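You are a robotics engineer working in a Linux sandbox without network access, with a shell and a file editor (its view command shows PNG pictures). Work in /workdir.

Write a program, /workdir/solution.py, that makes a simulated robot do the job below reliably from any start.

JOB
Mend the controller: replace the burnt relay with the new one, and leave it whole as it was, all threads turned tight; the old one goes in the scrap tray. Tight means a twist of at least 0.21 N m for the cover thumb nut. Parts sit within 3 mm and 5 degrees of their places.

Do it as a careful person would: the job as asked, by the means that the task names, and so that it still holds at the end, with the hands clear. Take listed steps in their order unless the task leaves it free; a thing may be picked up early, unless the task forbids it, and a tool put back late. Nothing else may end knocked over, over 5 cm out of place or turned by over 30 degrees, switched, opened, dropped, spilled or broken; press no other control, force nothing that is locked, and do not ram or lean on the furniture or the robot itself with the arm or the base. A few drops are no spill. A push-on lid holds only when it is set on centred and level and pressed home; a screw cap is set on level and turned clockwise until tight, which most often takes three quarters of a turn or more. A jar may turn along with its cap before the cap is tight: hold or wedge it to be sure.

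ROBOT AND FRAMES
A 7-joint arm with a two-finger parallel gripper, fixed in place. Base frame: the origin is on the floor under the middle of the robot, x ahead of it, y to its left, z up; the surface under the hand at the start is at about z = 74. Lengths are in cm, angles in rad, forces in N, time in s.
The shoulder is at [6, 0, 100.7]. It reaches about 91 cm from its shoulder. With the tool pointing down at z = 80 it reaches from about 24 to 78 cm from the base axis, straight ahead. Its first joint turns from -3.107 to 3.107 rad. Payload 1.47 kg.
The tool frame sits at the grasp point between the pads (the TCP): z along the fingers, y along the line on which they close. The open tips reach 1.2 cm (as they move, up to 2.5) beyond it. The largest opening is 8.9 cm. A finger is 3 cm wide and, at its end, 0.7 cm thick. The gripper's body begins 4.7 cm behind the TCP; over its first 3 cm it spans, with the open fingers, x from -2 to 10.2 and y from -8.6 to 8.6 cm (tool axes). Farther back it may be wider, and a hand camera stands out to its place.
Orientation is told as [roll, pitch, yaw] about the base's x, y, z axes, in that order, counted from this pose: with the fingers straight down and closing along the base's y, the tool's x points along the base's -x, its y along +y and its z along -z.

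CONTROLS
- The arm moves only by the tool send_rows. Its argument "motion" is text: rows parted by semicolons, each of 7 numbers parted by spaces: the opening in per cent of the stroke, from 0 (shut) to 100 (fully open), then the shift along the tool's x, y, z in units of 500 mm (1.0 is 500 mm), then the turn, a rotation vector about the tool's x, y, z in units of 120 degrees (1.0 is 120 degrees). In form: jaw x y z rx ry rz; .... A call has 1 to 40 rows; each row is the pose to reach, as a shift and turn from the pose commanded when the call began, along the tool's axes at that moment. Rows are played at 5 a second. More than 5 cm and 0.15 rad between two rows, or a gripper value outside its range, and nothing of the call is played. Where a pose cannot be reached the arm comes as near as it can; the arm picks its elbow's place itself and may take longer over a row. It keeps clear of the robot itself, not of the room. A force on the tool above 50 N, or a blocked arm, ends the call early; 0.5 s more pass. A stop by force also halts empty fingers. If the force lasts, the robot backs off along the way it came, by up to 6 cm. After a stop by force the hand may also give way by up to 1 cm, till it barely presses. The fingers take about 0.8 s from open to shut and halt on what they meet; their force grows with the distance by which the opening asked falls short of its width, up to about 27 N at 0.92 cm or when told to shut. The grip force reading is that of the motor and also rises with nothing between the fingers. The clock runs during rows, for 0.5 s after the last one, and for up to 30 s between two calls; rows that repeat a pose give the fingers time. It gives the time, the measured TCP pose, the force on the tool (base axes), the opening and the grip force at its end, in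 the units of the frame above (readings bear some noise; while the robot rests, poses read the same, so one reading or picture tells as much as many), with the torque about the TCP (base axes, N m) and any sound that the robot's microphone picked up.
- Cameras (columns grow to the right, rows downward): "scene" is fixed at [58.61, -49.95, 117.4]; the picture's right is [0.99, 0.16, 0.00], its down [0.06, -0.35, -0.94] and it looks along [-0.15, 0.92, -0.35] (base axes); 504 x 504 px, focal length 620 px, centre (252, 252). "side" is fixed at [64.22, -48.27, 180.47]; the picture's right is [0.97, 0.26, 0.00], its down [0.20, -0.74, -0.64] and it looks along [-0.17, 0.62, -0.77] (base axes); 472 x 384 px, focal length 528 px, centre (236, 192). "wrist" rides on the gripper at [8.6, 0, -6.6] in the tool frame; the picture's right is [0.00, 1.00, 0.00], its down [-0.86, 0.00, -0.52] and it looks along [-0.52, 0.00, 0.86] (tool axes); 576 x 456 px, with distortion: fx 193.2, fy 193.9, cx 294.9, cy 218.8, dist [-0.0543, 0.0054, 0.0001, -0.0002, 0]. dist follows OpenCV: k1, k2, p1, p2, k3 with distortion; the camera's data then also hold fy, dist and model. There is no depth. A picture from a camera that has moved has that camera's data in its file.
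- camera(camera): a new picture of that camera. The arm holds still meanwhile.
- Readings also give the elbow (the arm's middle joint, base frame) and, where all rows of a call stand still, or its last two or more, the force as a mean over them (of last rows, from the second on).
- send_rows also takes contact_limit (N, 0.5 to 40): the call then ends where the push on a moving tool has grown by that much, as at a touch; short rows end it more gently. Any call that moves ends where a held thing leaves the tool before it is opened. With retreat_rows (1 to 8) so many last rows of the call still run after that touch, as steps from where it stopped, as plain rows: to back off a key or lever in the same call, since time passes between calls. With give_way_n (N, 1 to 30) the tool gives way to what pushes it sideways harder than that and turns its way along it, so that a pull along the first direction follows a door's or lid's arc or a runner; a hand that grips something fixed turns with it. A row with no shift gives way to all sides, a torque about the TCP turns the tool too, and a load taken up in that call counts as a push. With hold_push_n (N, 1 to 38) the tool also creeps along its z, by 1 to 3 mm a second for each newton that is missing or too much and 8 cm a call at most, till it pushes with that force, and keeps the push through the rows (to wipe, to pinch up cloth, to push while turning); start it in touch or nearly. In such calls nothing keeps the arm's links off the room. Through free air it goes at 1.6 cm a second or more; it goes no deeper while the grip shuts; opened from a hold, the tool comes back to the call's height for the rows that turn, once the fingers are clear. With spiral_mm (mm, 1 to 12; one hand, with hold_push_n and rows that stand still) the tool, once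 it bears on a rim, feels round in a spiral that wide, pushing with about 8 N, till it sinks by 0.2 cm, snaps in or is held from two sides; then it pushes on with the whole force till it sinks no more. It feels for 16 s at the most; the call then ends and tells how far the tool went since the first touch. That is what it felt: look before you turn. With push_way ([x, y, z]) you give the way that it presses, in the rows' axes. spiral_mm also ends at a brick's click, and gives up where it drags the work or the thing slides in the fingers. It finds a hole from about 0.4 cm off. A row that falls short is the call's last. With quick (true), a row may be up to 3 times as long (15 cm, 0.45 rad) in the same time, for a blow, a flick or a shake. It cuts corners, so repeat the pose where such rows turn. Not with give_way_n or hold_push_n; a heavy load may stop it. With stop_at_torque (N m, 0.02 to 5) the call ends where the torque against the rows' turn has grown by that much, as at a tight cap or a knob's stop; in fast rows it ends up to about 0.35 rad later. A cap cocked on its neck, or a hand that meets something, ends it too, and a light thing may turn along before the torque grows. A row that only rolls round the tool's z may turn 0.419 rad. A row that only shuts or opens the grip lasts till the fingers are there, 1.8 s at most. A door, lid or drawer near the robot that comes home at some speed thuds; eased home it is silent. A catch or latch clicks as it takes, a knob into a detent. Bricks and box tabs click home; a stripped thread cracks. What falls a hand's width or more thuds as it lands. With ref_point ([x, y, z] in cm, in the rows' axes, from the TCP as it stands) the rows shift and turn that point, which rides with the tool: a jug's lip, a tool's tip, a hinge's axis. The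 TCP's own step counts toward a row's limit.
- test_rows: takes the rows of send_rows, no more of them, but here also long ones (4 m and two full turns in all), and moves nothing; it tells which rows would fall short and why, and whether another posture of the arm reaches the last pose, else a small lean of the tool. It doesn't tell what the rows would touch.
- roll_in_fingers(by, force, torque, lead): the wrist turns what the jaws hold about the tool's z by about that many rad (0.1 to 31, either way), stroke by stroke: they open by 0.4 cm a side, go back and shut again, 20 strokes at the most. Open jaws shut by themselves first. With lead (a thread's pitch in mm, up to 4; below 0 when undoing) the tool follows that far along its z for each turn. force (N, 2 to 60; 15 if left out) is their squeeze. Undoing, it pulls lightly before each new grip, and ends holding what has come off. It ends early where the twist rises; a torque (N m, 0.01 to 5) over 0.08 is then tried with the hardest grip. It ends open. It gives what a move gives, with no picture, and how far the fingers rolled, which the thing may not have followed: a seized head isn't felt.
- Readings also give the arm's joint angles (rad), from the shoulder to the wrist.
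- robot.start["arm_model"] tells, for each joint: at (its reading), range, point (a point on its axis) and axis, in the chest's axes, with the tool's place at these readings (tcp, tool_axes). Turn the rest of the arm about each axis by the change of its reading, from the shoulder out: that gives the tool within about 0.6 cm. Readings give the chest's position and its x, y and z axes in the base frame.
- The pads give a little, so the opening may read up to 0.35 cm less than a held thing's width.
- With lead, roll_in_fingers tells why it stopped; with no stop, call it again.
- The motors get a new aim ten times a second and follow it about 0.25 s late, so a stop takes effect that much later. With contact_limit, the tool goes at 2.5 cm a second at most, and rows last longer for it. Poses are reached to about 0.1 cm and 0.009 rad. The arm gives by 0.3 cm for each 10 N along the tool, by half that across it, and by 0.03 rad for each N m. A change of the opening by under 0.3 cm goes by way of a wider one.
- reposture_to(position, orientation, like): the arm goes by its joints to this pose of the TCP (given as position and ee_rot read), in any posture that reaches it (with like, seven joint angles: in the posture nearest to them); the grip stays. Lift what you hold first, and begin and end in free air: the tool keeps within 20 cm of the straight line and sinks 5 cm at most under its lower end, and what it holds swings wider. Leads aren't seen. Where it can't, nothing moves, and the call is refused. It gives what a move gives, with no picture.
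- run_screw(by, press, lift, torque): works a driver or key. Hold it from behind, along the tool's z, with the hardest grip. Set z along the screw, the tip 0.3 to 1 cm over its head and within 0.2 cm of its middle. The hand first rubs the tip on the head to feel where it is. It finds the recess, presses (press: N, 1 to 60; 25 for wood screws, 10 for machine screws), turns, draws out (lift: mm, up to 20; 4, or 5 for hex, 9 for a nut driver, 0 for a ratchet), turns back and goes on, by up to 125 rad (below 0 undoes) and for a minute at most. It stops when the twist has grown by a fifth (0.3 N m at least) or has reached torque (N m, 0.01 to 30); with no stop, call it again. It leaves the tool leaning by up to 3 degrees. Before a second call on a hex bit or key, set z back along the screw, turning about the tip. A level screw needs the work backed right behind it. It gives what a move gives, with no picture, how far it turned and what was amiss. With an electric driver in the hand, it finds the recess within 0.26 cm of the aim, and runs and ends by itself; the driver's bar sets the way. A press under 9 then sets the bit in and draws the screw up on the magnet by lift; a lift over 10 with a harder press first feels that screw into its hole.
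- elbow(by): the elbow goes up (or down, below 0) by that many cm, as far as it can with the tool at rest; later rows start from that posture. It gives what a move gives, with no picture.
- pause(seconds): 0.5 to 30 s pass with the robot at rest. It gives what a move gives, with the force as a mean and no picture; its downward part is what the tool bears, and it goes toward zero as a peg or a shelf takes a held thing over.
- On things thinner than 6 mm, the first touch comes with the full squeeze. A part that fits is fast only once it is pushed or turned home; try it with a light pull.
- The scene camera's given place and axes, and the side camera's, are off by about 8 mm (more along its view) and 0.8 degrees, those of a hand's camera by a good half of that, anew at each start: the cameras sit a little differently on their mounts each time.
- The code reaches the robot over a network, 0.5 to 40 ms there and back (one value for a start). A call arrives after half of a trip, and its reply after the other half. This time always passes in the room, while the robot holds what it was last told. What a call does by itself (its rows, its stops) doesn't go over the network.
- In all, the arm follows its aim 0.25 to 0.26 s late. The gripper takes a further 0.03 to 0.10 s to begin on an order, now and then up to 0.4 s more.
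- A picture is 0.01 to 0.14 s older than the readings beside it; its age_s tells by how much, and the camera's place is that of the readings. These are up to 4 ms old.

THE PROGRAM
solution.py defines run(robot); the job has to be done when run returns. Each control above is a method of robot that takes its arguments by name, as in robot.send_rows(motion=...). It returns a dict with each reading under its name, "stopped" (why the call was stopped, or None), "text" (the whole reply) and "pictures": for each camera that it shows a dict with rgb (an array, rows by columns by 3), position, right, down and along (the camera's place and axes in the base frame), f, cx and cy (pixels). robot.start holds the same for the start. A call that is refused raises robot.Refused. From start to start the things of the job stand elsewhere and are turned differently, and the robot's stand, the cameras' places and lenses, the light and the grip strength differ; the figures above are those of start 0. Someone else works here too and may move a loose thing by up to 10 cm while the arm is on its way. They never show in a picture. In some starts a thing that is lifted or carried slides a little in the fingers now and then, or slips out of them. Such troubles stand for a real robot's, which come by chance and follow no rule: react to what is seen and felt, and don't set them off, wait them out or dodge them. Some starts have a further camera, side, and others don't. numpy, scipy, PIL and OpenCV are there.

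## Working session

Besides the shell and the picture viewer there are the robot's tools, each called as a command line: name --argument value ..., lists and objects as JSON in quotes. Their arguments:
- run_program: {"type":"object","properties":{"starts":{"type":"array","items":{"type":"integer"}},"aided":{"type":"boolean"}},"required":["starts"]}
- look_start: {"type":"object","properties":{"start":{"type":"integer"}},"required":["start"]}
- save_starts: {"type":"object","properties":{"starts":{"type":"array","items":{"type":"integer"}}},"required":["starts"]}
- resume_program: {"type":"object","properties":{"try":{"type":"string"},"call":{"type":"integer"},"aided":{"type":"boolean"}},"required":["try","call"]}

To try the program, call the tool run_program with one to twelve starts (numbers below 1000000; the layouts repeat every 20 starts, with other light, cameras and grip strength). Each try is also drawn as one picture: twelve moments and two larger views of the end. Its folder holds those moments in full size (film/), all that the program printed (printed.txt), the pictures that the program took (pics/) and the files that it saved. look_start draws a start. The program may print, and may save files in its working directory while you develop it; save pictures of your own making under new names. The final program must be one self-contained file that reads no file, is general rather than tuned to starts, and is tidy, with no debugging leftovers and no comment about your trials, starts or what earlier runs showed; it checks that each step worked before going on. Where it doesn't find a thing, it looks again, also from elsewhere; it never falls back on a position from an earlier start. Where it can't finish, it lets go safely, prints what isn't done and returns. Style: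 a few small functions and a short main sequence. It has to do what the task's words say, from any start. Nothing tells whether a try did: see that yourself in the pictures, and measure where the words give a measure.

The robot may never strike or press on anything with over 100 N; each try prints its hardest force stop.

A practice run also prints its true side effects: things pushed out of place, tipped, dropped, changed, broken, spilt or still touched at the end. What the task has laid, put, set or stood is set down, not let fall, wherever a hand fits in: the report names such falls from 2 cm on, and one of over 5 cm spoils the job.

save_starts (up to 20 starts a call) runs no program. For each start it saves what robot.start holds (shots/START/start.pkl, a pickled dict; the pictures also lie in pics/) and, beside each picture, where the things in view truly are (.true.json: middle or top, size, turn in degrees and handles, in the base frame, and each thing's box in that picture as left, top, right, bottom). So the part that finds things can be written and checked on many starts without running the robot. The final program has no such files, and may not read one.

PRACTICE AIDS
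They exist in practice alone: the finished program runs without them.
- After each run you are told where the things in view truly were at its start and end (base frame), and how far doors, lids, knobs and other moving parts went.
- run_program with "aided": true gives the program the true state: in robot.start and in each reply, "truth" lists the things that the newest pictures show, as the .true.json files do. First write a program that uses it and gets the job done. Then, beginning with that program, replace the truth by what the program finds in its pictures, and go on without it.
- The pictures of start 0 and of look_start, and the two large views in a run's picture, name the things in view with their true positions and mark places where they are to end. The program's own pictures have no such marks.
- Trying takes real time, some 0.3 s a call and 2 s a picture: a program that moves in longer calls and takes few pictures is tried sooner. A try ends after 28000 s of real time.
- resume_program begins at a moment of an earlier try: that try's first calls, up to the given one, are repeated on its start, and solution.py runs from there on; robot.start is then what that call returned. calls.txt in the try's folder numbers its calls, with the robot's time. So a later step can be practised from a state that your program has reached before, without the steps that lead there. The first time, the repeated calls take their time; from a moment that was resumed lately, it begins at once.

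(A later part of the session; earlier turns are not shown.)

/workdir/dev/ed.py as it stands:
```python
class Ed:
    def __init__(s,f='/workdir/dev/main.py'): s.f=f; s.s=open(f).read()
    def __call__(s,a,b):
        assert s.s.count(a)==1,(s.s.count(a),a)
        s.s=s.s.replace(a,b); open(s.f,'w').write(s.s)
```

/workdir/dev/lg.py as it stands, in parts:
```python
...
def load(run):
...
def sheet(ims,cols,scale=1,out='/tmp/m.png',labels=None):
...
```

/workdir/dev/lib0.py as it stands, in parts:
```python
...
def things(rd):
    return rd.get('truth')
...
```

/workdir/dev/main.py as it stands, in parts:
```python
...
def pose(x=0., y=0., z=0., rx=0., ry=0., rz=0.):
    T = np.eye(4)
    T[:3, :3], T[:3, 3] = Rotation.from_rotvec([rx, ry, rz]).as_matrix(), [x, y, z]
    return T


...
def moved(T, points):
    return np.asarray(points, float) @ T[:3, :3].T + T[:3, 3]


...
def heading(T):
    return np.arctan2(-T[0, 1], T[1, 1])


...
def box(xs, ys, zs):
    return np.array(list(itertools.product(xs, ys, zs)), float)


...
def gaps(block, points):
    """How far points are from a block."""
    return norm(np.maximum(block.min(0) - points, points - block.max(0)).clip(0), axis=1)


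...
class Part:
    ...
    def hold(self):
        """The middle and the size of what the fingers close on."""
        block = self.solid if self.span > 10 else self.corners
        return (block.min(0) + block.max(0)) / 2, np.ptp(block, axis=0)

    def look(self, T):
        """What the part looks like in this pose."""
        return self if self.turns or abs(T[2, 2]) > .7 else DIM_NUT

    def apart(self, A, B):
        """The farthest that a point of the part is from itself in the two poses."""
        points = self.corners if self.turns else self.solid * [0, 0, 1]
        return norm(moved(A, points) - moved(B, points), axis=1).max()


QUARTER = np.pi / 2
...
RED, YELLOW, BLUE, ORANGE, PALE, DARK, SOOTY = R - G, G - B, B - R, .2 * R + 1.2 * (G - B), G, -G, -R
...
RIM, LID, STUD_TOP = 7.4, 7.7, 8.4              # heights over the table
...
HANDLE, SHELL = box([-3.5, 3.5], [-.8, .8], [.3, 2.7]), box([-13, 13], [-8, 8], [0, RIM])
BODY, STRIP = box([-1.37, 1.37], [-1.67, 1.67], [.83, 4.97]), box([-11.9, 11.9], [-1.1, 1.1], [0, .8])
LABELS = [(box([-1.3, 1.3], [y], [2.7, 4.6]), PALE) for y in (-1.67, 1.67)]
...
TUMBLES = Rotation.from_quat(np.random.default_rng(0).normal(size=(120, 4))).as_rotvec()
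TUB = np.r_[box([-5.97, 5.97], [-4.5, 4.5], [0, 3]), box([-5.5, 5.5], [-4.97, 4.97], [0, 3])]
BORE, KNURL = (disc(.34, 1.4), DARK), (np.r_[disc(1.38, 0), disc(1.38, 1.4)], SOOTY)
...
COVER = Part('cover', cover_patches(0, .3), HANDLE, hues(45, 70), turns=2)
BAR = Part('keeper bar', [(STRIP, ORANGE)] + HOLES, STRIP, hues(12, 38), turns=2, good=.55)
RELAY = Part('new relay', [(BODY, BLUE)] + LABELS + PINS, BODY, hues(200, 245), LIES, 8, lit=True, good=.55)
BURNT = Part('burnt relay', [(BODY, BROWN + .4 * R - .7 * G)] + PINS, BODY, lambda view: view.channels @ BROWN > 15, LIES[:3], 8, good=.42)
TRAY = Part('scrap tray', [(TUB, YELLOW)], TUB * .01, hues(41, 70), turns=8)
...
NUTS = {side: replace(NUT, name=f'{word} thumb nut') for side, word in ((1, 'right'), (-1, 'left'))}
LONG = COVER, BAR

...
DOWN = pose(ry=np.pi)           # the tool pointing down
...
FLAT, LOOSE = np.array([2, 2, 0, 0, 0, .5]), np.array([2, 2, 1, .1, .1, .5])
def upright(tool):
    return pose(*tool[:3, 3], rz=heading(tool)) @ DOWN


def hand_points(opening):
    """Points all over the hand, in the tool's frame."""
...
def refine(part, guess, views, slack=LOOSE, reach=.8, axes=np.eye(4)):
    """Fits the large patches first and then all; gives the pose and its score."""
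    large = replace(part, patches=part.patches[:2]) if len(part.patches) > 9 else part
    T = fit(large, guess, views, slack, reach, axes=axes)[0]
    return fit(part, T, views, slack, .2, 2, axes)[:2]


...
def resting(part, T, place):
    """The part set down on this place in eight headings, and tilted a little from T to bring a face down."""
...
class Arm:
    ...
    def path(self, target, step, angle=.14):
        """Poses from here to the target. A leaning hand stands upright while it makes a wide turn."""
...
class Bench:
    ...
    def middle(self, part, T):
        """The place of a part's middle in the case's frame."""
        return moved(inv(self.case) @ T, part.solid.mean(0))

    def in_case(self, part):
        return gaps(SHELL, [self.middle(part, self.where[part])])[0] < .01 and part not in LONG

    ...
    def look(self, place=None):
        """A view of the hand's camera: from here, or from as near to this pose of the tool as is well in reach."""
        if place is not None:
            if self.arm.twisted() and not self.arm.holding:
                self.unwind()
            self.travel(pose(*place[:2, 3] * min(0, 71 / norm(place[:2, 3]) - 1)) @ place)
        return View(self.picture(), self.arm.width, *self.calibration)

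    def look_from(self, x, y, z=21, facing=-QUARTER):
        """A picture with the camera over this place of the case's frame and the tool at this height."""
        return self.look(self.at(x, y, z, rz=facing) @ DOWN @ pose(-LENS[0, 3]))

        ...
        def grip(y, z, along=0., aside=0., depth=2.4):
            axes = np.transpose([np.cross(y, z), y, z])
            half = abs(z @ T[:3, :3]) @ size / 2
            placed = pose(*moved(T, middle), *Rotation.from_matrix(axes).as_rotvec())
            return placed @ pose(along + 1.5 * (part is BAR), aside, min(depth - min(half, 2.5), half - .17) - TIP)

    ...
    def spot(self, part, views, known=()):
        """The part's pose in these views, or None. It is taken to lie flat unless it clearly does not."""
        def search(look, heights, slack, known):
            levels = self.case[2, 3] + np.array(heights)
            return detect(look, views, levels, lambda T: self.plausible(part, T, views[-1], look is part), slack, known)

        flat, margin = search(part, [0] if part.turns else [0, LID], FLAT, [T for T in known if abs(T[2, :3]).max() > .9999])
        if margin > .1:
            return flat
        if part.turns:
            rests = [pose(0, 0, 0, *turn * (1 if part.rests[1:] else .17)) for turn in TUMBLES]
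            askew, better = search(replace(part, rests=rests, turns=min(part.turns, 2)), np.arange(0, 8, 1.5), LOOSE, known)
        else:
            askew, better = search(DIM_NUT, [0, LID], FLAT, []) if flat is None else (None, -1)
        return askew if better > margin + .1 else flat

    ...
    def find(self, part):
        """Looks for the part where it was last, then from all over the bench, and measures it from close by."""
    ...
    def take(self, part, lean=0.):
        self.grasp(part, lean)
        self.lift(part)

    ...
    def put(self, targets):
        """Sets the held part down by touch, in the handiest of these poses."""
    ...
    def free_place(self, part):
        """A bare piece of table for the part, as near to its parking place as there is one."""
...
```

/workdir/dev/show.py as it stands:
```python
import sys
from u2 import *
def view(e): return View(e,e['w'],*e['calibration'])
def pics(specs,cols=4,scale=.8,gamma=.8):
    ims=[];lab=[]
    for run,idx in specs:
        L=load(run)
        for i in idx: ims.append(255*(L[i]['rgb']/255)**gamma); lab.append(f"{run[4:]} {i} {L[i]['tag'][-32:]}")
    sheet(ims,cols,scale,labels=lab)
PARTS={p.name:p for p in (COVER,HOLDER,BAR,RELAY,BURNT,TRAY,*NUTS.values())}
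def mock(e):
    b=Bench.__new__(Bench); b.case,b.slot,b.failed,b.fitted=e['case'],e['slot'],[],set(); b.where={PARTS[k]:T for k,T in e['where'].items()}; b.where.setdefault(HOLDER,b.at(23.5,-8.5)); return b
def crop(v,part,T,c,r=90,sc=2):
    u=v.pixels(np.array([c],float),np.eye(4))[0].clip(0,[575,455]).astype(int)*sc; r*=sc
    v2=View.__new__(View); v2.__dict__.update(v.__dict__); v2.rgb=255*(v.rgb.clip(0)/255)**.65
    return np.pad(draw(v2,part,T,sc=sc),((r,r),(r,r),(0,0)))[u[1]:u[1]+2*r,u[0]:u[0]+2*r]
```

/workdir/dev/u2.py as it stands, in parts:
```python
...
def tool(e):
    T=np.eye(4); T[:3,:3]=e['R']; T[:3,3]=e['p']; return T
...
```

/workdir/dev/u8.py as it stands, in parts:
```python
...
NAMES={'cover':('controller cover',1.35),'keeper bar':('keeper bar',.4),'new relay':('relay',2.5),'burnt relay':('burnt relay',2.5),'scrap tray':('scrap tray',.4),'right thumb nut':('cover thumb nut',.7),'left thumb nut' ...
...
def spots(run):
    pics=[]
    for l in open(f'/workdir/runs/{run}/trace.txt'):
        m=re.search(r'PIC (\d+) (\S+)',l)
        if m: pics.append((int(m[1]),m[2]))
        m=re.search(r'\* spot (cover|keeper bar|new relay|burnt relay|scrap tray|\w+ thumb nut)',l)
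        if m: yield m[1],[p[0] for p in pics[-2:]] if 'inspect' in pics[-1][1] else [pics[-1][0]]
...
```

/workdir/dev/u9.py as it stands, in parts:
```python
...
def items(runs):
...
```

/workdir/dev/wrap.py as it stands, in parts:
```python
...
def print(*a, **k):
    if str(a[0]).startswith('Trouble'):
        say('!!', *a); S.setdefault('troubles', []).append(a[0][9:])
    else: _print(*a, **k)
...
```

```bash
cd /workdir/dev; export OMP_NUM_THREADS=1; cat > a.py <<'E'
from show import *
import re
def insp(run,name,after,n=1):
    out=[]
    L=load(run)
    return [i for i,e in enumerate(L) if i>=after and 'inspect' in e['tag'] and 'look_from' in e['tag']][1:2]
pics([(f'021_start{s}',insp(f'021_start{s}','',a)) for s,a in ((29,28),(31,30),(40,28),(42,32),(43,74),(37,131))],3,.8,.6)
E
python a.py
```

```text
(no output)
```

View /tmp/m.png

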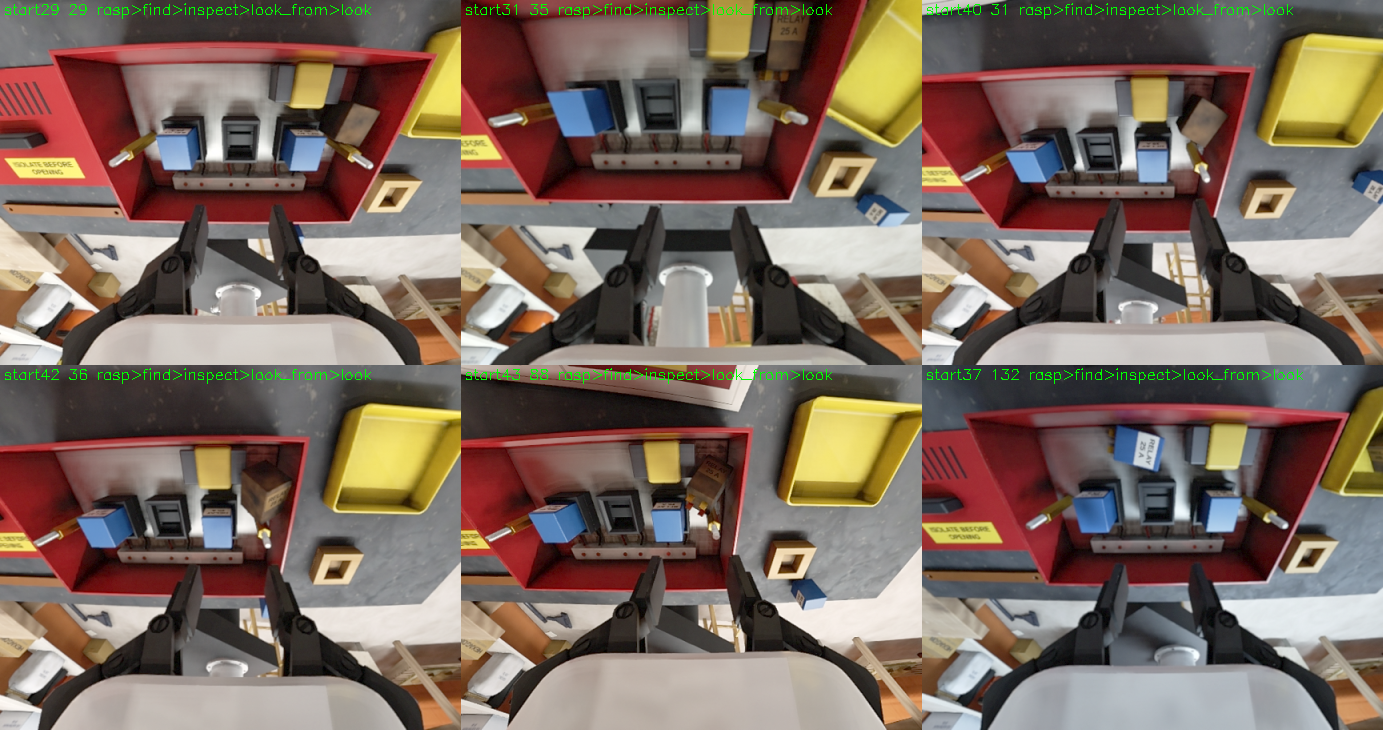

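```bash
cd /workdir/dev; export OMP_NUM_THREADS=1; python drops.py $(cd ../runs; ls -d 016_*) 2>&1 | sed 's/array//; s/ relay//' | tail -40; cat > tl.sh <<'E'
#!/bin/bash
# usage: tl.sh run t0 t1 [pattern]  -- condensed trace
awk -v a=$2 -v b=$3 '$1>=a && $1<=b' /workdir/runs/$1/trace.txt | grep -E "${4:-!! [TI]|\* (find|grasp|lower|has_slid|confirm)|stopped in|fingers .*w|hold_push}" | grep -v "let_go>fingers" | sed -E 's/take_squarely>//; s/take>//; s/F \[.*Mz [-0-9.]+ //; s/ q \[[^]]*\]//; s/cpu.*//; s/: the force on the tool.*//; s/\{.contact_limit.: ([0-9.]+)\}//; s/ +/ /g; s/ relay//' | cut -c1-150
E
chmod +x tl.sh; grep -n "INJECTED" ../runs/021_start37/trace.txt | cut -c1-80;  grep -n "INJECTED" ../runs/021_start33/trace.txt | cut -c1-80; grep -n "INJECTED" ../runs/021_start43/trace.txt | cut -c1-80
```

```text
0 burnt [25 -1 15] -> (([33.9, -7. ,  1.7]), 90) ok 0 38 [28]
0 burnt [  6 -12  13] -> (([  5.2, -11.5,   1.7]), 90) ok 0 39 [34]
0 burnt [25 -5 13] -> (([24.7, -1. ,  1.7]), 90) ok 0 36 [38]
0 burnt [  0 -12  13] -> None FAIL 6 488 [42]
11 burnt [ 0 -2 15] -> (([-1.8, -0.1,  4.7]), 90) FAIL 6 343 [28]
11 burnt [  4 -12  13] -> (([ -0. , -11.9,   1.4]), 90) FAIL 6 190 [56]
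13 burnt [ 0  0 11] -> (([-0. ,  0.1,  4.7]), 2) ok 0 57 [29]
13 burnt [ 0  0 11] -> (([-0. ,  0.1,  4.7]), 1) ok 0 57 [32]
13 burnt [ 0  0 15] -> (([-0.1, -1.4,  4.8]), 90) ok 0 85 [35]
13 burnt [ 10 -12  13] -> (([ -1.2, -18. ,   1.5]), 90) FAIL 6 243 [40]
14 burnt [25 -8 15] -> (([ 28. , -13.2,   1.7]), 90) FAIL 6 490 [31]
15 burnt [  7 -12  15] -> (([  0.2, -12.9,   1.4]), 90) FAIL 6 211 [28]
17 burnt [ 0 -2 14] -> (([-0.8,  5.2,  3.2]), 180) ok 0 74 [45]
17 burnt [ 0 -3 15] -> (([-2. ,  4.8,  3.6]), 151) ok 0 80 [48]
17 burnt [ 0 -7 15] -> (([-0.4, -3.8,  4.3]), 155) ok 0 85 [51]
17 burnt [  0 -12  15] -> (([ 39.3, -68.7, -72.6]), 90) ? 2 9999 [55]
2 burnt [ 22 -12  14] -> (([ 18.2, -15.2,   1.4]), 90) FAIL 6 171 [28]
3 burnt [25  4 15] -> (([24.3,  8. ,  2.7]), 48) ok 0 72 [29]
3 burnt [25 -7 14] -> (([22.1, -3.5,  2.5]), 180) ok 0 143 [35]
3 burnt [ 20 -12  15] -> (([ 18.8, -17.9,   1.7]), 90) ok 0 40 [53]
3 burnt [ 0 -7 13] -> (([-1.4, -4.2,  3.3]), 90) ok 1 163 [57]
3 new [  0 -10  15] -> (([-38.3, -58.7, -72.3]), 90) ? 5 9999 [82]
4 burnt [25 -1 15] -> (([21.4, -8.9,  3.6]), 90) ok 1 419 [29]
4 burnt [-1 -7 14] -> (([-4.1, -5.5,  3.9]), 90) FAIL 6 358 [74]
5 burnt [  3 -12  15] -> (([ -6.8, -11. ,   1.7]), 90) FAIL 6 151 [30]
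7 burnt [ 0  0 15] -> (([ 0.1, -0. ,  4.7]), 1) ok 0 53 [28]
7 burnt [  8 -12  15] -> (([  8.3, -15.2,   1.5]), 90) ? 5 9999 [31]
9 burnt [ 22 -12  15] -> None FAIL 6 569 [29]
269:  399.1 !! INJECTED DROP burnt relay [22.79  5.44 15.85]
320:  498.6 !! INJECTED DROP burnt relay [12.47  1.51 16.83]
365:  579.7 !! INJECTED DROP burnt relay [18.34  4.03 15.25]
746: 1080.8 !! INJECTED DROP new relay [-0.03  0.02 15.82]
252:  373.5 !! INJECTED DROP burnt relay [15.59  2.65 15.87]
425:  628.9 !! INJECTED DROP burnt relay [ 4.44  0.77 17.94]
289:  426.4 !! INJECTED DROP burnt relay [18.2   4.47 15.84]
334:  497.5 !! INJECTED DROP burnt relay [17.86  4.27 13.73]
523:  745.5 !! INJECTED DROP burnt relay [ 7.75  1.48 14.65]
```

```bash
cd /workdir/dev; echo 33; ./tl.sh 021_start33 373 620; echo 43; ./tl.sh 021_start43 497 740;  echo 37; ./tl.sh 021_start37 1080 1420
```

```text
33
 373.5 !! INJECTED DROP burnt [15.59 2.65 15.87]
 400.7 * find burnt [26.84 2.63 -0. 0. 0. -1.19] ERR [0.63 0.35 0.4 ] yaw 3.9 tilt 0/90 
 421.6 grasp>fingers [26.88 2.63 6.17 0. 0. -1.19] w 0.01 
 421.6 !! Trouble: the fingers missed the burnt
 435.3 * find burnt [27. 2.8 -0.94 0.18 -0.05 -1.26] ERR [ 0.39 0.17 -0.58] yaw -0.0 tilt 10/90 
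 448.1 grasp>move [26.7 2.44 5.45 -0.01 0.09 -2.83] w 4.31 ['stopped in row 14
 448.1 !! Trouble: something is in the way of the burnt
 472.8 * find burnt [23.89 1.54 2.22 -0.04 1.66 0.47] ERR [-0.1 -0.07 -0.06] yaw 15.1 tilt 94/90 
 480.3 grasp>drag>fingers [26.37 2.26 12.28 -0. 0.01 1.87] w 0.01 
 486.5 grasp>drag>move [26.3 2.81 6.18 0. -0. -3.14] w 0.01 ['stopped in row 12
 489.2 grasp>drag {'hold_push_n': 4, 'give_way_n': 8} [28.81 2.89 6.17 -0. -0. -3.14] w 0.01 
 517.4 * find burnt [28.38 3.11 -1.52 0.05 -0.13 1.85] ERR [-0.03 0.26 -1.14] yaw -1.5 tilt 7/90 
 531.0 grasp>move [30.06 2.61 5.58 -0.03 0.14 -2.85] w 4.38 ['stopped in row 14
 531.0 !! Trouble: something is in the way of the burnt
 542.5 * find burnt [29.03 3.35 -1.27 -0. -0.25 1.79] ERR [ 0.21 0.23 -0.93] yaw -4.3 tilt 12/90 
 553.3 grasp>move [30.4 2.54 5.65 -0.02 0.19 -2.9 ] w 4.31 ['stopped in row 13
 553.3 !! Trouble: something is in the way of the burnt
 564.7 * find burnt [29.65 3.4 -0.89 -0.13 -0.34 1.82] ERR [ 0.51 0.29 -0.61] yaw -1.8 tilt 18/90 
 576.1 grasp>drag>fingers [27.1 2.04 12.11 0. -0. -2.91] w 0.01 
 582.2 grasp>drag>move [29.04 2.86 6.19 -0. 0. -1.57] w 0.01 ['stopped in row 12
 584.9 grasp>drag {'hold_push_n': 4, 'give_way_n': 8} [31.47 2.85 6.18 -0. 0. -1.57] w 0.01 
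 596.1 * find burnt [30.07 2.45 -0.83 -0.4 0.37 -1.18] ERR [-0.17 0.01 -0.75] yaw -0.2 tilt 29/90 
 611.0 grasp>move [32.66 3.55 5.49 -0.02 0.1 -2.79] w 4.29 ['stopped in row 15
 614.7 grasp>fingers [32.73 3.48 5.61 -0.02 0.1 -2.79] w 2.88 
 614.7 * grasp burnt held [ 2.85 -0. -6.41 -0.4 -0.4 1.53] 
 616.8 !! TAKEN burnt
43
 497.5 !! INJECTED DROP burnt [17.86 4.27 13.73]
 526.8 * find burnt [18.55 5.71 1.37 1.98 0.44 -1.98] ERR [ 0.01 0.19 -0.03] yaw 88.8 tilt 90/90 
 533.0 grasp>move [17.72 5.41 5.24 -0. -0. -2.71] w 5.02 ['stopped in row 14
 533.0 !! Trouble: something is in the way of the burnt
 544.6 * find burnt [18.67 5.77 1.37 1.98 0.44 -1.98] ERR [ 0.14 0.24 -0.03] yaw 89.2 tilt 90/90 
 550.2 grasp>move [14.85 3.94 9.67 0.01 0. -2.7 ] w 5.02 ['stopped in row 6
 550.2 !! Trouble: something is in the way of the burnt
 560.3 * find burnt [18.61 5.72 1.37 1.98 0.44 -1.98] ERR [ 0.07 0.2 -0.03] yaw 88.9 tilt 90/90 
 571.4 grasp>drag>fingers [17.68 5.81 11.88 -0. -0.01 -2.7 ] w 0.0 
 576.9 grasp>drag>move [16.12 4.46 5.19 -0. -0. 3.14] w 0.0 ['stopped in row 14
 579.6 grasp>drag {'hold_push_n': 4, 'give_way_n': 8} [16.1 2.09 5.19 0. 0.01 -3.14] w 0.0 
 599.8 * find burnt [18.54 3.32 1.37 1.98 0.44 -1.98] ERR [-0. 0.2 -0.03] yaw -1.0 tilt 90/90 
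 604.9 grasp>move [15.43 1.98 9.68 -0. -0.01 -2.7 ] w 4.98 ['stopped in row 6
 604.9 !! Trouble: something is in the way of the burnt
 615.5 * find burnt [18.54 3.29 1.37 1.98 0.43 -1.98] ERR [-0.01 0.19 -0.03] yaw -1.5 tilt 90/90 
 621.1 grasp>move [15.51 2.06 9.68 0. -0. -2.71] w 4.98 ['stopped in row 6
 621.1 !! Trouble: something is in the way of the burnt
 631.6 * find burnt [18.55 3.3 1.37 1.99 0.43 -1.99] ERR [-0. 0.2 -0.03] yaw -1.7 tilt 90/90 
 636.8 grasp>drag>fingers [15.57 1.9 12.07 -0. -0. -2.71] w 0.0 
 642.2 grasp>drag>move [15.94 2.06 5.21 0. 0. 3.14] w 0.0 ['stopped in row 14
 645.0 grasp>drag {'hold_push_n': 4, 'give_way_n': 8} [15.93 -0.22 5.21 -0. -0.01 3.14] w 0.0 
 665.7 * find burnt [18.52 0.17 1.37 1.99 0.43 -1.99] ERR [ 0.03 0.13 -0.03] yaw -2.0 tilt 90/90 
 670.0 grasp>move [16.5 -2.56 9.34 -0. 0. -1.15] w 6.62 ['stopped in row 7
 670.0 !! Trouble: something is in the way of the burnt
 680.2 * find burnt [18.49 0.18 1.37 1.99 0.43 -1.99] ERR [ 0. 0.13 -0.03] yaw -1.8 tilt 90/90 
 684.6 grasp>move [16.51 -2.43 9.36 -0. -0.01 -1.15] w 6.62 ['stopped in row 7
 684.6 !! Trouble: something is in the way of the burnt
 694.9 * find burnt [18.5 0.13 1.37 1.99 0.42 -1.99] ERR [-0. 0.11 -0.03] yaw -2.3 tilt 90/90 
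 699.5 grasp>drag>fingers [16.49 -2.57 11.94 0. 0. -1.15] w 0.0 
 707.2 grasp>drag>move [15.86 -0.97 5.22 -0. 0. -3.14] w 0.0 ['stopped in row 14
 709.9 grasp>drag {'hold_push_n': 4, 'give_way_n': 8} [17.64 -2.64 5.21 -0. 0.01 -3.14] w 0.0 
 721.8 * find burnt [20.32 -2.24 1.37 1.99 0.42 -1.99] ERR [ 0.05 0.06 -0.03] yaw -2.1 tilt 90/90 
 733.2 grasp>fingers [19.1 -4.53 3.82 -0. 0. -1.15] w 4.99 
 733.2 * grasp burnt held [-1.59 2.48 -2.45 1.21 1.21 -1.21] 
 735.3 !! TAKEN burnt
37
 1080.8 !! INJECTED DROP new [-0.03 0.02 15.82]
 1108.6 * find new [-1.52 5.26 -0.66 0.07 -0.12 -1.81] no truth 
 1128.4 grasp>fingers [-2.45 4.65 5.51 -0.1 -0.08 1.33] w 5.01 
 1128.4 !! grasp the fingers missed the new
 1128.4 !! Trouble: the fingers missed the new
 1143.3 * find new [-0.47 5. -0.11 0.24 -0.34 -1.77] no truth 
 1160.9 grasp>move [-2.2 5.42 6.5 -0.3 -0.24 1.34] w 4.96 ['stopped in row 13
 1160.9 !! Trouble: something is in the way of the new
 1175.8 * find new [ 0.05 4.84 0.09 0.33 -0.47 -1.75] no truth 
 1187.7 grasp>drag>fingers [-1.16 -1.61 13.02 -0. 0. -1.57] w 0.0 
 1196.9 grasp>drag>move [-1.23 5.31 6.56 -0. -0. 1.57] w 0.0 ['stopped in row 12
 1199.6 grasp>drag {'hold_push_n': 4, 'give_way_n': 8} [-3.59 5.38 6.58 -0. -0. 1.57] w 0.0 
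 1226.5 * find new [-4.02 5.4 -0.66 0.08 -0.11 -1.79] no truth 
 1239.7 grasp>move [-4.34 5.46 9.81 -0.01 -0. -0.23] w 4.29 ['stopped in row 6
 1239.7 !! Trouble: something is in the way of the new
 1251.2 * find new [-4.1 5.49 -0.71 0.07 -0.08 -1.79] no truth 
 1265.2 grasp>move [-3.47 5.74 9.8 0. -0. -0.22] w 4.26 ['stopped in row 6
 1265.2 !! Trouble: something is in the way of the new
 1276.8 * find new [-4.11 5.39 -0.63 0.06 -0.1 -1.79] no truth 
 1286.8 grasp>drag>fingers [-3.9 -1.61 13.02 0. 0. -1.57] w 0.0 
 1296.0 grasp>drag>move [-4.63 5.61 6.55 -0. 0. 1.57] w 0.0 ['stopped in row 11
 1298.8 grasp>drag {'hold_push_n': 4, 'give_way_n': 8} [-7.01 5.66 6.56 0. -0.01 1.57] w 0.0 
```

```bash
cd /workdir/dev; cp main.py main_v5.py; cat > e12.py <<'E'
from ed import Ed
sub=Ed()
# tray as walls, floors
sub('''def behind(block, eye, points):''','''def walls(block, thickness=.4):
    """The four walls of an open box that is given by its corners and has its middle over the origin."""
    x, y, z = block.max(0)
    return ([box([-x, x], [side * y, side * (y - thickness)], [0, z]) for side in (1, -1)]
            + [box([side * x, side * (x - thickness)], [-y, y], [0, z]) for side in (1, -1)])


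def behind(block, eye, points):''')
sub('''WALLS = [box([-13, 13], [y, .95 * y], [0, RIM]) for y in (-8, 8)] + [box([x, .97 * x], [-8, 8], [0, RIM]) for x in (-13, 13)]
''','''WALLS = walls(SHELL)
''')
sub('''RIM, LID, STUD_TOP = 7.4, 7.7, 8.4              # heights over the table
''','''TRAY_FLOOR, CASE_FLOOR, RIM, LID, STUD_TOP = .4, .7, 7.4, 7.7, 8.4      # heights over the table
''')
sub('''    def in_case(self, part):
        return gaps(SHELL, [self.middle(part, self.where[part])])[0] < .01 and part not in LONG

    def others(self, part):
        return [(T, other.corners) for other, T in self.where.items() if other is not part]
''','''    def floor(self, part, T):
        """The height of the floor under a part in this pose: that of the case, the tray or the table."""
        def within(block, frame):
            return gaps(block, [moved(inv(frame) @ T, part.solid.mean(0))])[0] < .01
        if within(SHELL, self.case):
            return CASE_FLOOR
        return TRAY_FLOOR * (part is not TRAY and TRAY in self.where and within(TUB * [.9, .9, 1.5], self.where[TRAY]))

    def others(self, part):
        """The poses and the blocks of all other known things."""
        return [(T, block) for other, T in self.where.items() if other is not part
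                for block in (walls(TUB) if other is TRAY else [other.corners])]
''')
sub('''        if self.in_case(part):
            x, y, _ = self.middle(part, self.where[part])
            self.arm.opening = 5
            return [self.look_from(max(x - 4, -12), .6 * y, 13, 0), self.look_from(.9 * x, min(y + 5, 7), 13)]
''','''        if self.floor(part, self.where[part]) == CASE_FLOOR:
            x, y, _ = self.middle(part, self.where[part])
            self.arm.opening = 5
            return [self.look_from(max(x - 4, -12) - 6 * (part in LONG), .6 * y, 13, 0), self.look_from(.9 * x, min(y + 5, 7), 13)]
''')
sub('''        if part in LONG:
            return part is COVER or T[:3, 0] @ self.case[:3, 0] > -.05     # the bar's ends look alike
''','''        if part in LONG:
            return part is COVER or T[:3, 0] @ self.case[:3, 0] > -.05     # the bar's ends look alike
        gap = moved(inv(self.case) @ T, part.corners)[:, 2].min() - self.floor(part, T)
        if part.turns and (abs(gap) > .1 if flat else gap < -.4):
            return False
''')
sub("return not flat and self.slot is not None and all(","return self.slot is not None and all(")
sub('''        flat, margin = search(part, [0] if part.turns else [0, LID], FLAT, [T for T in known if abs(T[2, :3]).max() > .9999])
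        if margin > .1:
            return flat
''','''        floors = [0, TRAY_FLOOR, CASE_FLOOR] if part in (RELAY, BURNT) else [0] if part.turns else [0, LID]
        flat, margin = search(part, floors, FLAT, [T for T in known if abs(T[2, :3]).max() > .9999])
        if margin > .1 and not self.floor(part, flat):
            return flat
''')
# grips
sub('''        for across, sign in itertools.product((1,) if part in LONG else (0, 1, 2), (1, -1)):
            y = sign * T[:3, across]
''','''        across = [T[:3, 1]] if part in LONG else [*T[:3, :3].T] + [*self.case[:3, :2].T] * (not lean)   # or along a wall
        for y, sign in itertools.product(across, (1, -1)):
            y, shares = sign * y, abs(y @ T[:3, :3])
''')
sub('''            if lean and across < 2 and tool[:3, 0] @ T[:3, 2] < .5:
                yield pose(z=self.case[2, 3] + 3 - tool[2, 3]) @ tool @ pose(-2.2, ry=lean), size[across], 0
            for shift in () if lean else shifts:
                oddness = .4 * abs(across - 1) + 2 * abs(y[2]) + 1.2 * sum(shift != shifts[0]) + 3 * abs(shift[0]) / size.max()
                yield grip(y, z / norm(z), *shift), size[across], oddness
''','''            if lean and shares[2] < .5 and tool[:3, 0] @ T[:3, 2] < .5:
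                yield pose(z=self.case[2, 3] + 3 - tool[2, 3]) @ tool @ pose(-2.2, ry=lean), shares @ size, 0
            oddness = .4 * (shares[1] < .7) + 2 * abs(y[2]) + (1 + 5 * (shares.sum() - 1)) * (shares.sum() > 1.001)
            for shift in () if lean else shifts:
                yield grip(y, z / norm(z), *shift), shares @ size, oddness + 1.2 * sum(shift != shifts[0]) + 3 * abs(shift[0]) / size.max()
''')
sub("if self.misses >= 2 and part not in self.fitted:","if self.misses > 3 and part not in self.fitted:")
sub('''        if part not in self.fitted and not self.in_case(part):
            seen, score = refine(part.look(T), T, [self.look()], FLAT * [1, 1, 0, 0, 0, .02], .4)
            if score < .6 * part.good or part.apart(seen, T) > .5:
                raise''','''        if self.misses == 1 and part not in self.fitted and not self.floor(part, T):
            seen, score = refine(part.look(T), T, [self.look()], FLAT * [1, 1, 0, 0, 0, .02], .4)
            if score < .6 * part.good or part.apart(seen, T) > .5:
                self.failed = []
                raise''')
sub('''        least = width if T[2, 2] > .98 else np.ptp(part.solid, axis=0).min()
        if arm.width < least - .35 or arm.width > width + (.35 if T[2, 2] > .98 else 1.3):
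''','''        snug = part.hold[1][abs(grip[:3, 1] @ T[:3, :3]).argmax()]
        least, most = (snug, snug) if T[2, 2] > .98 else (np.ptp(part.solid, axis=0).min(), width + 1)
        if not least - .35 < arm.width < most + .35:
''')
sub("hold_push_n=4, give_way_n=8)","hold_push_n=4, give_way_n=5)")
# resting, lay aside
sub('''    """The part set down on this place in eight headings, and tilted a little from T to bring a face down."""
    axis, most = (abs(T[2, :3]).argmax(), .35) if part.turns else (2, .7)       # a nut on its edge has to topple
''','''    """The part set down on this place in several headings, and tilted a little from T to bring a face down."""
    axis, most = (abs(T[2, :3]).argmax(), .35) if part.rests[1:] else (2, .7)   # a flat part on its edge has to topple
''')
sub('''    return [place @ pose(rz=k * QUARTER / 2 - heading(T)) @ T for k in range(8)]''',
'''    return [place @ pose(rz=k * QUARTER / 2 - heading(T)) @ T for k in range(0, 8, {COVER: 8, BAR: 4}.get(part, 1))]''')
sub('''        place = self.free_place(self.part)
        self.put([place] if self.part in LONG else resting(self.part, DOWN @ self.held, place))''',
'''        self.put(resting(self.part, DOWN @ self.held, self.free_place(self.part)))''')
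# travel
sub('''        """Up, across, and down as far towards the target as is clear of everything on the table."""
        arm, points = self.arm, hand_points(self.arm.width)
        if arm.holding:
            points = np.r_[points, moved(self.held, self.part.corners)]
        tops = [moved(T, corners)[:, 2].max() for T, corners in self.others(arm.holding and self.part)]
        spare = 2.4 if arm.holding and self.part is not BAR else 1.2        # a held part may slide down
        safe = max(tops + [self.case[2, 3] + STUD_TOP]) + spare - min((points @ T[2, :3]).min() for T in (arm.tool, upright(target), target))
''','''        """Up, across, and down as far towards the target as is clear of the things on the table."""
        arm, points, part = self.arm, hand_points(self.arm.width), self.arm.holding and self.part
        if part:
            points = np.r_[points, moved(self.held, part.corners)]
        swept = np.concatenate([moved(inv(self.case) @ pose(z=self.case[2, 3] - T[2, 3]) @ T, points) for T in arm.path(target, 2)])
        blocks = [(moved(inv(self.case) @ T, block), 2 if self.fitted & {*LONG} and False else 12) for T, block in self.others(part)]
        safe = .6 - swept[:, 2].min()
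        for block, near in blocks + [(SHELL * [1, 1, STUD_TOP / RIM], 2.5)]:
            over = gaps(block[:, :2], swept[:, :2]) < (near if part else 99)
            safe = max(safe, block[:, 2].max() - swept[over, 2].min(initial=99))
        safe += self.case[2, 3] + (2.4 if part and part is not BAR else 1.2)
''')
sub('''        blocks = [(moved(inv(self.case) @ T, block), 2 if self.fitted & {*LONG} and False else 12) for T, block in self.others(part)]
        safe = .6 - swept[:, 2].min()
        for block, near in blocks + [(SHELL * [1, 1, STUD_TOP / RIM], 2.5)]:
            over = gaps(block[:, :2], swept[:, :2]) < (near if part else 99)
''','''        safe = .6 - swept[:, 2].min()
        for T, block in self.others(part) + [(self.case, SHELL * [1, 1, STUD_TOP / RIM])]:
            block = moved(inv(self.case) @ T, block)
            over = gaps(block[:, :2], swept[:, :2]) < (3 if part else 99)    # a held part is kept low where it can be
''')
sub("        safe = .6 - swept[:, 2].min()\n","        safe = 1.5 + 2 * min(1, norm((target - arm.tool)[:2, 3]) / 10) - swept[:, 2].min()\n")
# scrap
sub('''    tray = bench.find(TRAY)
    bench.take(BURNT)
''','''    tray = bench.find(TRAY)
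    if bench.misses > 3 and bench.floor(BURNT, bench.find(BURNT)) == TRAY_FLOOR:
        return                                  # it has fallen in, and lies where the fingers get no hold of it
    bench.take(BURNT)
''')
sub("tray @ pose(z=.4))","tray @ pose(z=TRAY_FLOOR))")
sub('''    if gaps(TUB * [.85, .85, 1.3], moved(inv(bench.find(TRAY)) @ bench.where[BURNT], [BODY.mean(0)]))[0] > 0:
''','''    bench.find(TRAY)
    if bench.floor(BURNT, bench.where[BURNT]) != TRAY_FLOOR:
''')
sub("    bench.failed = []\n    for _ in range(14):","    bench.failed, bench.misses = [], 0\n    for _ in range(14):")
E
python e12.py && grep -n "in_case" main.py; sed -n '/def travel/,/def unwind/p' main.py
```

```text
    def travel(self, target):
        """Up, across, and down as far towards the target as is clear of the things on the table."""
        arm, points, part = self.arm, hand_points(self.arm.width), self.arm.holding and self.part
        if part:
            points = np.r_[points, moved(self.held, part.corners)]
        swept = np.concatenate([moved(inv(self.case) @ pose(z=self.case[2, 3] - T[2, 3]) @ T, points) for T in arm.path(target, 2)])
        safe = 1.5 + 2 * min(1, norm((target - arm.tool)[:2, 3]) / 10) - swept[:, 2].min()
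        for T, block in self.others(part) + [(self.case, SHELL * [1, 1, STUD_TOP / RIM])]:
            block = moved(inv(self.case) @ T, block)
            over = gaps(block[:, :2], swept[:, :2]) < (3 if part else 99)    # a held part is kept low where it can be
            safe = max(safe, block[:, 2].max() - swept[over, 2].min(initial=99))
        safe += self.case[2, 3] + (2.4 if part and part is not BAR else 1.2)
        if arm.tool[2, 3] < safe - .4:
            arm.rise(safe - arm.tool[2, 3], 2)
        arm.move(pose(z=max(0, safe - target[2, 3])) @ target, 2.5 if arm.holding else 4)

    def unwind(self):
```

```bash
cd /workdir/dev; export OMP_NUM_THREADS=1; cat > bench.py <<'E'
# two-view relay fits after drops against truth; each distinct resting pose once or twice
from u8 import *
from multiprocessing import Pool
import os
def cases(run):
    L=load(run); out=[]; seen=[]
    for name,idx in spots(run):
        if 'relay' not in name or len(idx)<2: continue
        e=L[idx[-1]]; T=e['where'].get(name)
        if T is None: continue
        ts=[t for t in e['truth'] if t['name']==NAMES[name][0]]
        ts=[t for t in ts if name!='new relay' or abs(abs(moved(inv(e['case']),t['centre'])[0])-6.2)+abs(moved(inv(e['case']),t['centre'])[1])>.3]
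        if not ts or norm((ts[0]['centre']-moved(T,[0,0,2.5]))[:2])>3: continue
        c=np.array(ts[0]['centre']); p=moved(inv(e['case']),c)
        if ts[0]['tilt']<1 and abs(p[2]-2.5)<.15: continue
        if sum(norm(c-s)<.3 for s in seen)>=1: continue
        seen.append(c); out.append((run,name,idx,ts[0],[L[i] for i in idx]))
    return out
def job(a):
    run,name,idx,t,E=a; e=E[-1]; b=mock(e); V=[view(x) for x in E]; part=PARTS[name]; t0=time.time()
    T=b.spot(part,V,[]); p=moved(inv(e['case']),t['centre'])
    if T is None: return run,name,idx,p,t['tilt'],9,99,time.time()-t0
    return run,name,idx,p,t['tilt'],norm(moved(T,[0,0,2.5])-t['centre']),abs(np.degrees(np.arccos(T[2,2].clip(-1,1)))-t['tilt']),time.time()-t0
if __name__=='__main__':
    if not os.path.exists('/tmp/cases.pkl') or 'new' in sys.argv:
        runs=sorted(os.path.basename(d) for d in glob.glob('/workdir/runs/0*_start*') if os.path.exists(d+'/log.pkl') and os.path.basename(d)[:3] in ('016','017') or os.path.basename(d)[:3]>='021' and os.path.exists(d+'/log.pkl'))
        pickle.dump(sum(Pool(2).map(cases,runs),[]),open('/tmp/cases.pkl','wb'))
    C=pickle.load(open('/tmp/cases.pkl','rb')); R=Pool(2).map(job,C,1)
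    bad=[r for r in R if r[5]>.45 or r[6]>12]
    print(len(R),'cases; bad',len(bad),'none',sum(r[5]==9 for r in R),'mean t',np.mean([r[7] for r in R]).round(1))
    for r in bad: print(r[0],r[1][:3],r[2][-1],r[3].round(1),r[4],'err %.1f %d'%r[5:7])
E
timeout 570 python bench.py new
```

```text
90 cases; bad 39 none 11 mean t 6.7
016_start11 bur 30 [-1.8 -0.1  4.7] 90 err 0.5 2
016_start11 bur 42 [-1.5 -0.4  4.7] 90 err 1.2 48
016_start13 bur 37 [-0.1 -1.4  4.8] 90 err 0.6 0
016_start17 bur 47 [-0.8  5.2  3.2] 180 err 0.8 14
016_start17 bur 50 [-2.   4.8  3.6] 151 err 9.0 99
016_start17 bur 54 [-0.4 -3.8  4.3] 155 err 9.0 99
016_start3 bur 31 [24.3  8.   2.7] 48 err 1.0 41
016_start3 bur 48 [22.1 -3.5  2.5] 180 err 0.3 179
016_start3 bur 52 [-3.6  5.   3.6] 118 err 1.1 108
016_start3 bur 61 [-1.4 -4.2  3.3] 90 err 0.6 0
016_start4 bur 76 [-4.1 -5.5  3.9] 90 err 1.6 66
016_start7 bur 30 [ 0.1 -0.   4.7] 1 err 0.5 10
017_start1 new 63 [  6.7 -14.8   1.7] 90 err 9.0 99
017_start1 new 103 [ -2.4 -11.1   2.5] 180 err 9.0 99
017_start18 new 47 [  6.8 -14.8   1.7] 90 err 9.0 99
021_start29 bur 47 [12.8  3.2  3.2] 0 err 0.4 16
021_start29 bur 65 [13.1  3.5  3.2] 0 err 0.7 0
021_start29 bur 98 [15.   3.1  3.2] 0 err 2.3 28
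021_start30 bur 29 [0.  0.6 4.5] 55 err 2.1 46
021_start30 bur 54 [26.8  6.3  2.2] 90 err 0.6 0
021_start31 bur 29 [0.  0.1 4.6] 0 err 0.7 12
021_start31 bur 51 [11.8  2.   2.4] 90 err 9.0 99
021_start31 bur 98 [15.4  3.5  2.4] 90 err 9.0 99
021_start33 bur 40 [28.3  2.6  2. ] 90 err 0.9 0
021_start33 bur 50 [31.4  2.7  2. ] 90 err 1.2 22
021_start33 bur 85 [-8.4  9.1  2.3] 90 err 0.7 0
021_start40 bur 33 [10.6  3.8  3.2] 0 err 0.5 13
021_start40 bur 69 [12.9  2.7  3.2] 0 err 0.5 12
021_start41 bur 34 [-0.3  0.2  4.7] 90 err 1.1 6
021_start41 bur 42 [ 1.1 -4.4  3.3] 91 err 0.6 0
021_start41 new 62 [ 6.2 -4.9  3.6] 110 err 9.0 99
021_start41 new 146 [-1.   4.6  2.1] 90 err 0.8 0
021_start42 bur 36 [10.5  3.2  4.8] 62 err 9.0 99
021_start42 bur 80 [10.5  5.4  4.2] 32 err 1.4 32
021_start42 bur 90 [10.9  4.9  4.1] 29 err 0.1 56
021_start43 bur 52 [16.3  2.1  1.4] 90 err 0.6 0
021_start43 bur 88 [10.1  3.   4.2] 130 err 1.5 124
021_start43 bur 110 [12.7  3.6  2.4] 90 err 9.0 99
021_start43 bur 135 [14.1  3.5  2.4] 90 err 9.0 99
```

```bash
cd /workdir/dev; export OMP_NUM_THREADS=1; python - <<'E'
from ed import Ed
sub=Ed('bench.py')
sub("T=b.spot(part,V,[]); p=","T=b.spot(part,V,[b.where[part]]); p=")
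sub("-t['tilt']),time.time()-t0","-t['tilt']),time.time()-t0,T")
sub("9,99,time.time()-t0","9,99,time.time()-t0,None")
sub("    C=pickle.load(open('/tmp/cases.pkl','rb')); R=Pool(2).map(job,C,1)\n    bad=[r for r in R if r[5]>.45 or r[6]>12]",
"""    C=pickle.load(open('/tmp/cases.pkl','rb'))
    C=[c for c in C if all(norm(np.subtract(t['centre'][:2],c[4][-1]['case'][:2,3]))<.5 for t in c[4][-1]['truth'] if t['name']=='kiln controller')]
    R=Pool(2).map(job,C,1); pickle.dump((C,R),open('/tmp/res.pkl','wb'))
    bad=[r for r in R if r[5]>.95 or 17<r[6]<163]""")
E
timeout 570 python bench.py; cat > bshow.py <<'E'
from bench import *
C,R=pickle.load(open('/tmp/res.pkl','rb')); ims=[]; lab=[]
for c,r in zip(C,R):
    if r[5]>.95 or 17<r[6]<163:
        for e in c[4]: ims.append(crop(view(e),PARTS[c[1]],r[8],c[3]['centre'],52,2)); lab.append(f'{c[0][1:3]}_{c[0][9:]} {c[2][-1]}')
sheet(ims[:36],6,1,labels=lab[:36])
E
python bshow.py
```

```text
72 cases; bad 10 none 3 mean t 7.3
016_start17 bur 50 [-2.   4.8  3.6] 151 err 9.0 99
016_start17 bur 54 [-0.4 -3.8  4.3] 155 err 0.6 139
016_start3 bur 52 [-3.6  5.   3.6] 118 err 1.1 108
016_start4 bur 76 [-4.1 -5.5  3.9] 90 err 1.6 66
021_start30 bur 29 [0.  0.6 4.5] 55 err 0.2 45
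021_start33 bur 50 [31.4  2.7  2. ] 90 err 1.2 22
021_start41 bur 34 [-0.3  0.2  4.7] 90 err 1.1 6
021_start41 new 62 [ 6.2 -4.9  3.6] 110 err 9.0 99
021_start42 bur 36 [10.5  3.2  4.8] 62 err 9.0 99
021_start43 bur 88 [10.1  3.   4.2] 130 err 1.2 116
```

View /tmp/m.png

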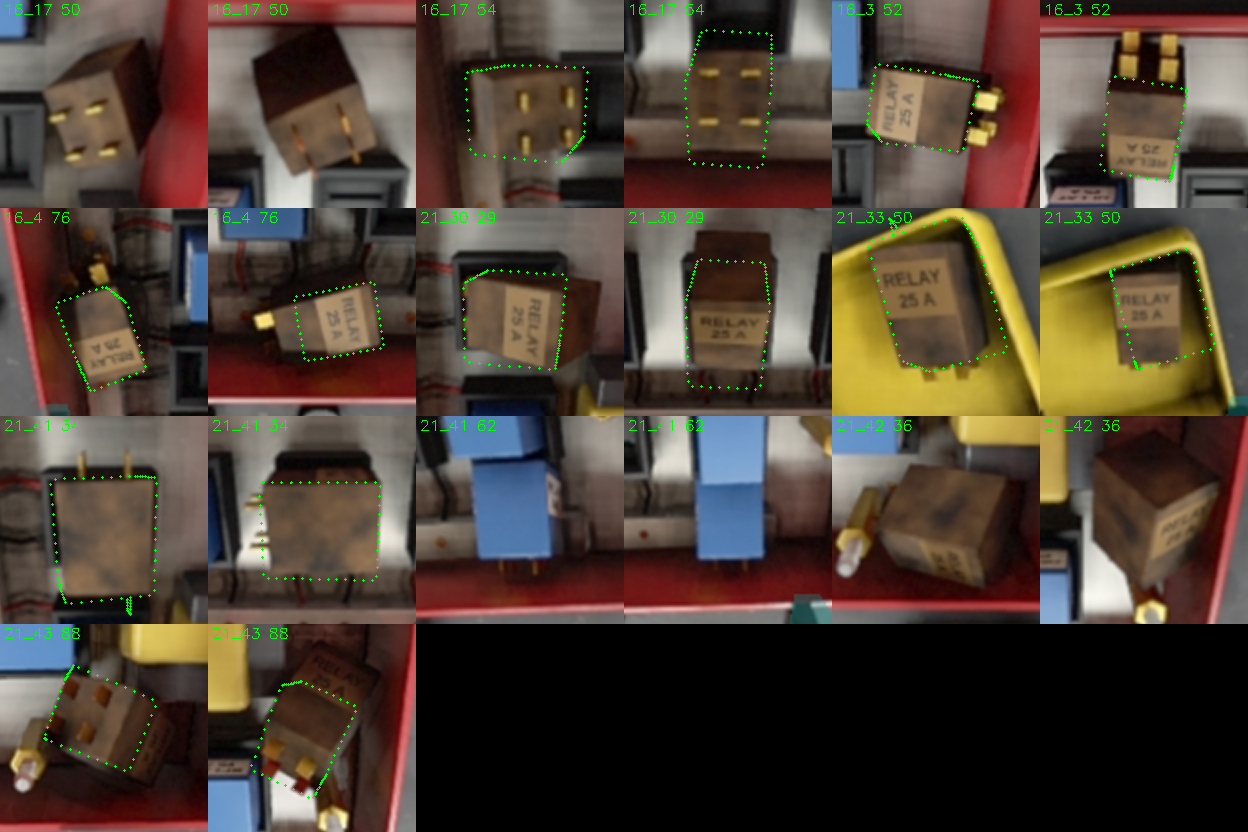

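```bash
cd /workdir/dev; export OMP_NUM_THREADS=1; cat > e13.py <<'E'
from ed import Ed
sub=Ed()
sub('''TUB = np.r_[''','''TWINS = [pose(z=2.9) @ pose(0, 0, 0, *turn) @ pose(z=-2.9) for turn in Rotation.create_group('O').as_rotvec()]
TUB = np.r_[''')
sub('''np.arange(0, 8, 1.5), LOOSE, known)
''','''np.arange(0, 8, 1.5), LOOSE, known)
            for T in (known if askew is None else [askew]) if part in RELAYS else ():
                askew, better = search(replace(part), [], LOOSE, [T @ twin for twin in TWINS])   # its faces are easily mixed up
''')
sub("LONG = COVER, BAR","LONG, RELAYS = (COVER, BAR), (RELAY, BURNT)")
sub("if part in (RELAY, BURNT) else [0]","if part in RELAYS else [0]")
sub=Ed('bench.py')
sub("def job(a):","""V_=os.environ.get('V','')
if 'L' in V_: BURNT.patches[1:1]=[(c,PALE*float(os.environ.get('K',1))) for c,_ in LABELS]
if 'T' in V_: BURNT.lit=True
def job(a):""")
E
python e13.py; (V= timeout 1500 python bench.py; V=L timeout 1500 python bench.py; V=LT timeout 1500 python bench.py) > /tmp/bench.txt 2>&1; cat /tmp/bench.txt
```

```text
Still running in the background as job /tmp/bash_jobs.1000/a7435b2be3b7 (pid 8103).
```

```bash
cat /tmp/bench.txt
```

```text
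72 cases; bad 10 none 2 mean t 9.1
016_start17 bur 50 [-2.   4.8  3.6] 151 err 0.8 17
016_start17 bur 54 [-0.4 -3.8  4.3] 155 err 0.6 139
016_start3 bur 52 [-3.6  5.   3.6] 118 err 1.1 108
016_start4 bur 76 [-4.1 -5.5  3.9] 90 err 1.6 66
021_start33 bur 50 [31.4  2.7  2. ] 90 err 0.4 17
021_start41 bur 34 [-0.3  0.2  4.7] 90 err 1.1 6
021_start41 bur 42 [ 1.1 -4.4  3.3] 91 err 1.1 0
021_start41 new 62 [ 6.2 -4.9  3.6] 110 err 9.0 99
021_start42 bur 36 [10.5  3.2  4.8] 62 err 9.0 99
021_start43 bur 88 [10.1  3.   4.2] 130 err 1.3 115
72 cases; bad 10 none 2 mean t 9.6
016_start17 bur 50 [-2.   4.8  3.6] 151 err 9.0 99
016_start3 bur 48 [22.1 -3.5  2.5] 180 err 0.4 117
016_start3 bur 52 [-3.6  5.   3.6] 118 err 1.1 108
016_start3 bur 61 [-1.4 -4.2  3.3] 90 err 0.2 47
021_start30 bur 29 [0.  0.6 4.5] 55 err 2.1 47
021_start41 bur 31 [26.7  5.2  1.8] 90 err 1.4 89
021_start41 bur 42 [ 1.1 -4.4  3.3] 91 err 0.8 90
021_start41 new 62 [ 6.2 -4.9  3.6] 110 err 9.0 99
021_start42 bur 36 [10.5  3.2  4.8] 62 err 1.2 4
021_start43 bur 88 [10.1  3.   4.2] 130 err 0.8 110
72 cases; bad 11 none 6 mean t 7.8
016_start11 bur 42 [-1.5 -0.4  4.7] 90 err 1.0 0
016_start17 bur 50 [-2.   4.8  3.6] 151 err 9.0 99
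016_start17 bur 54 [-0.4 -3.8  4.3] 155 err 9.0 99
016_start3 bur 48 [22.1 -3.5  2.5] 180 err 0.4 117
016_start4 bur 76 [-4.1 -5.5  3.9] 90 err 1.8 45
021_start30 bur 54 [26.8  6.3  2.2] 90 err 9.0 99
021_start41 bur 31 [26.7  5.2  1.8] 90 err 1.7 66
021_start41 bur 50 [26.   5.   1.8] 90 err 9.0 99
021_start41 new 62 [ 6.2 -4.9  3.6] 110 err 9.0 99
021_start42 bur 36 [10.5  3.2  4.8] 62 err 1.2 4
021_start43 bur 88 [10.1  3.   4.2] 130 err 9.0 99
```

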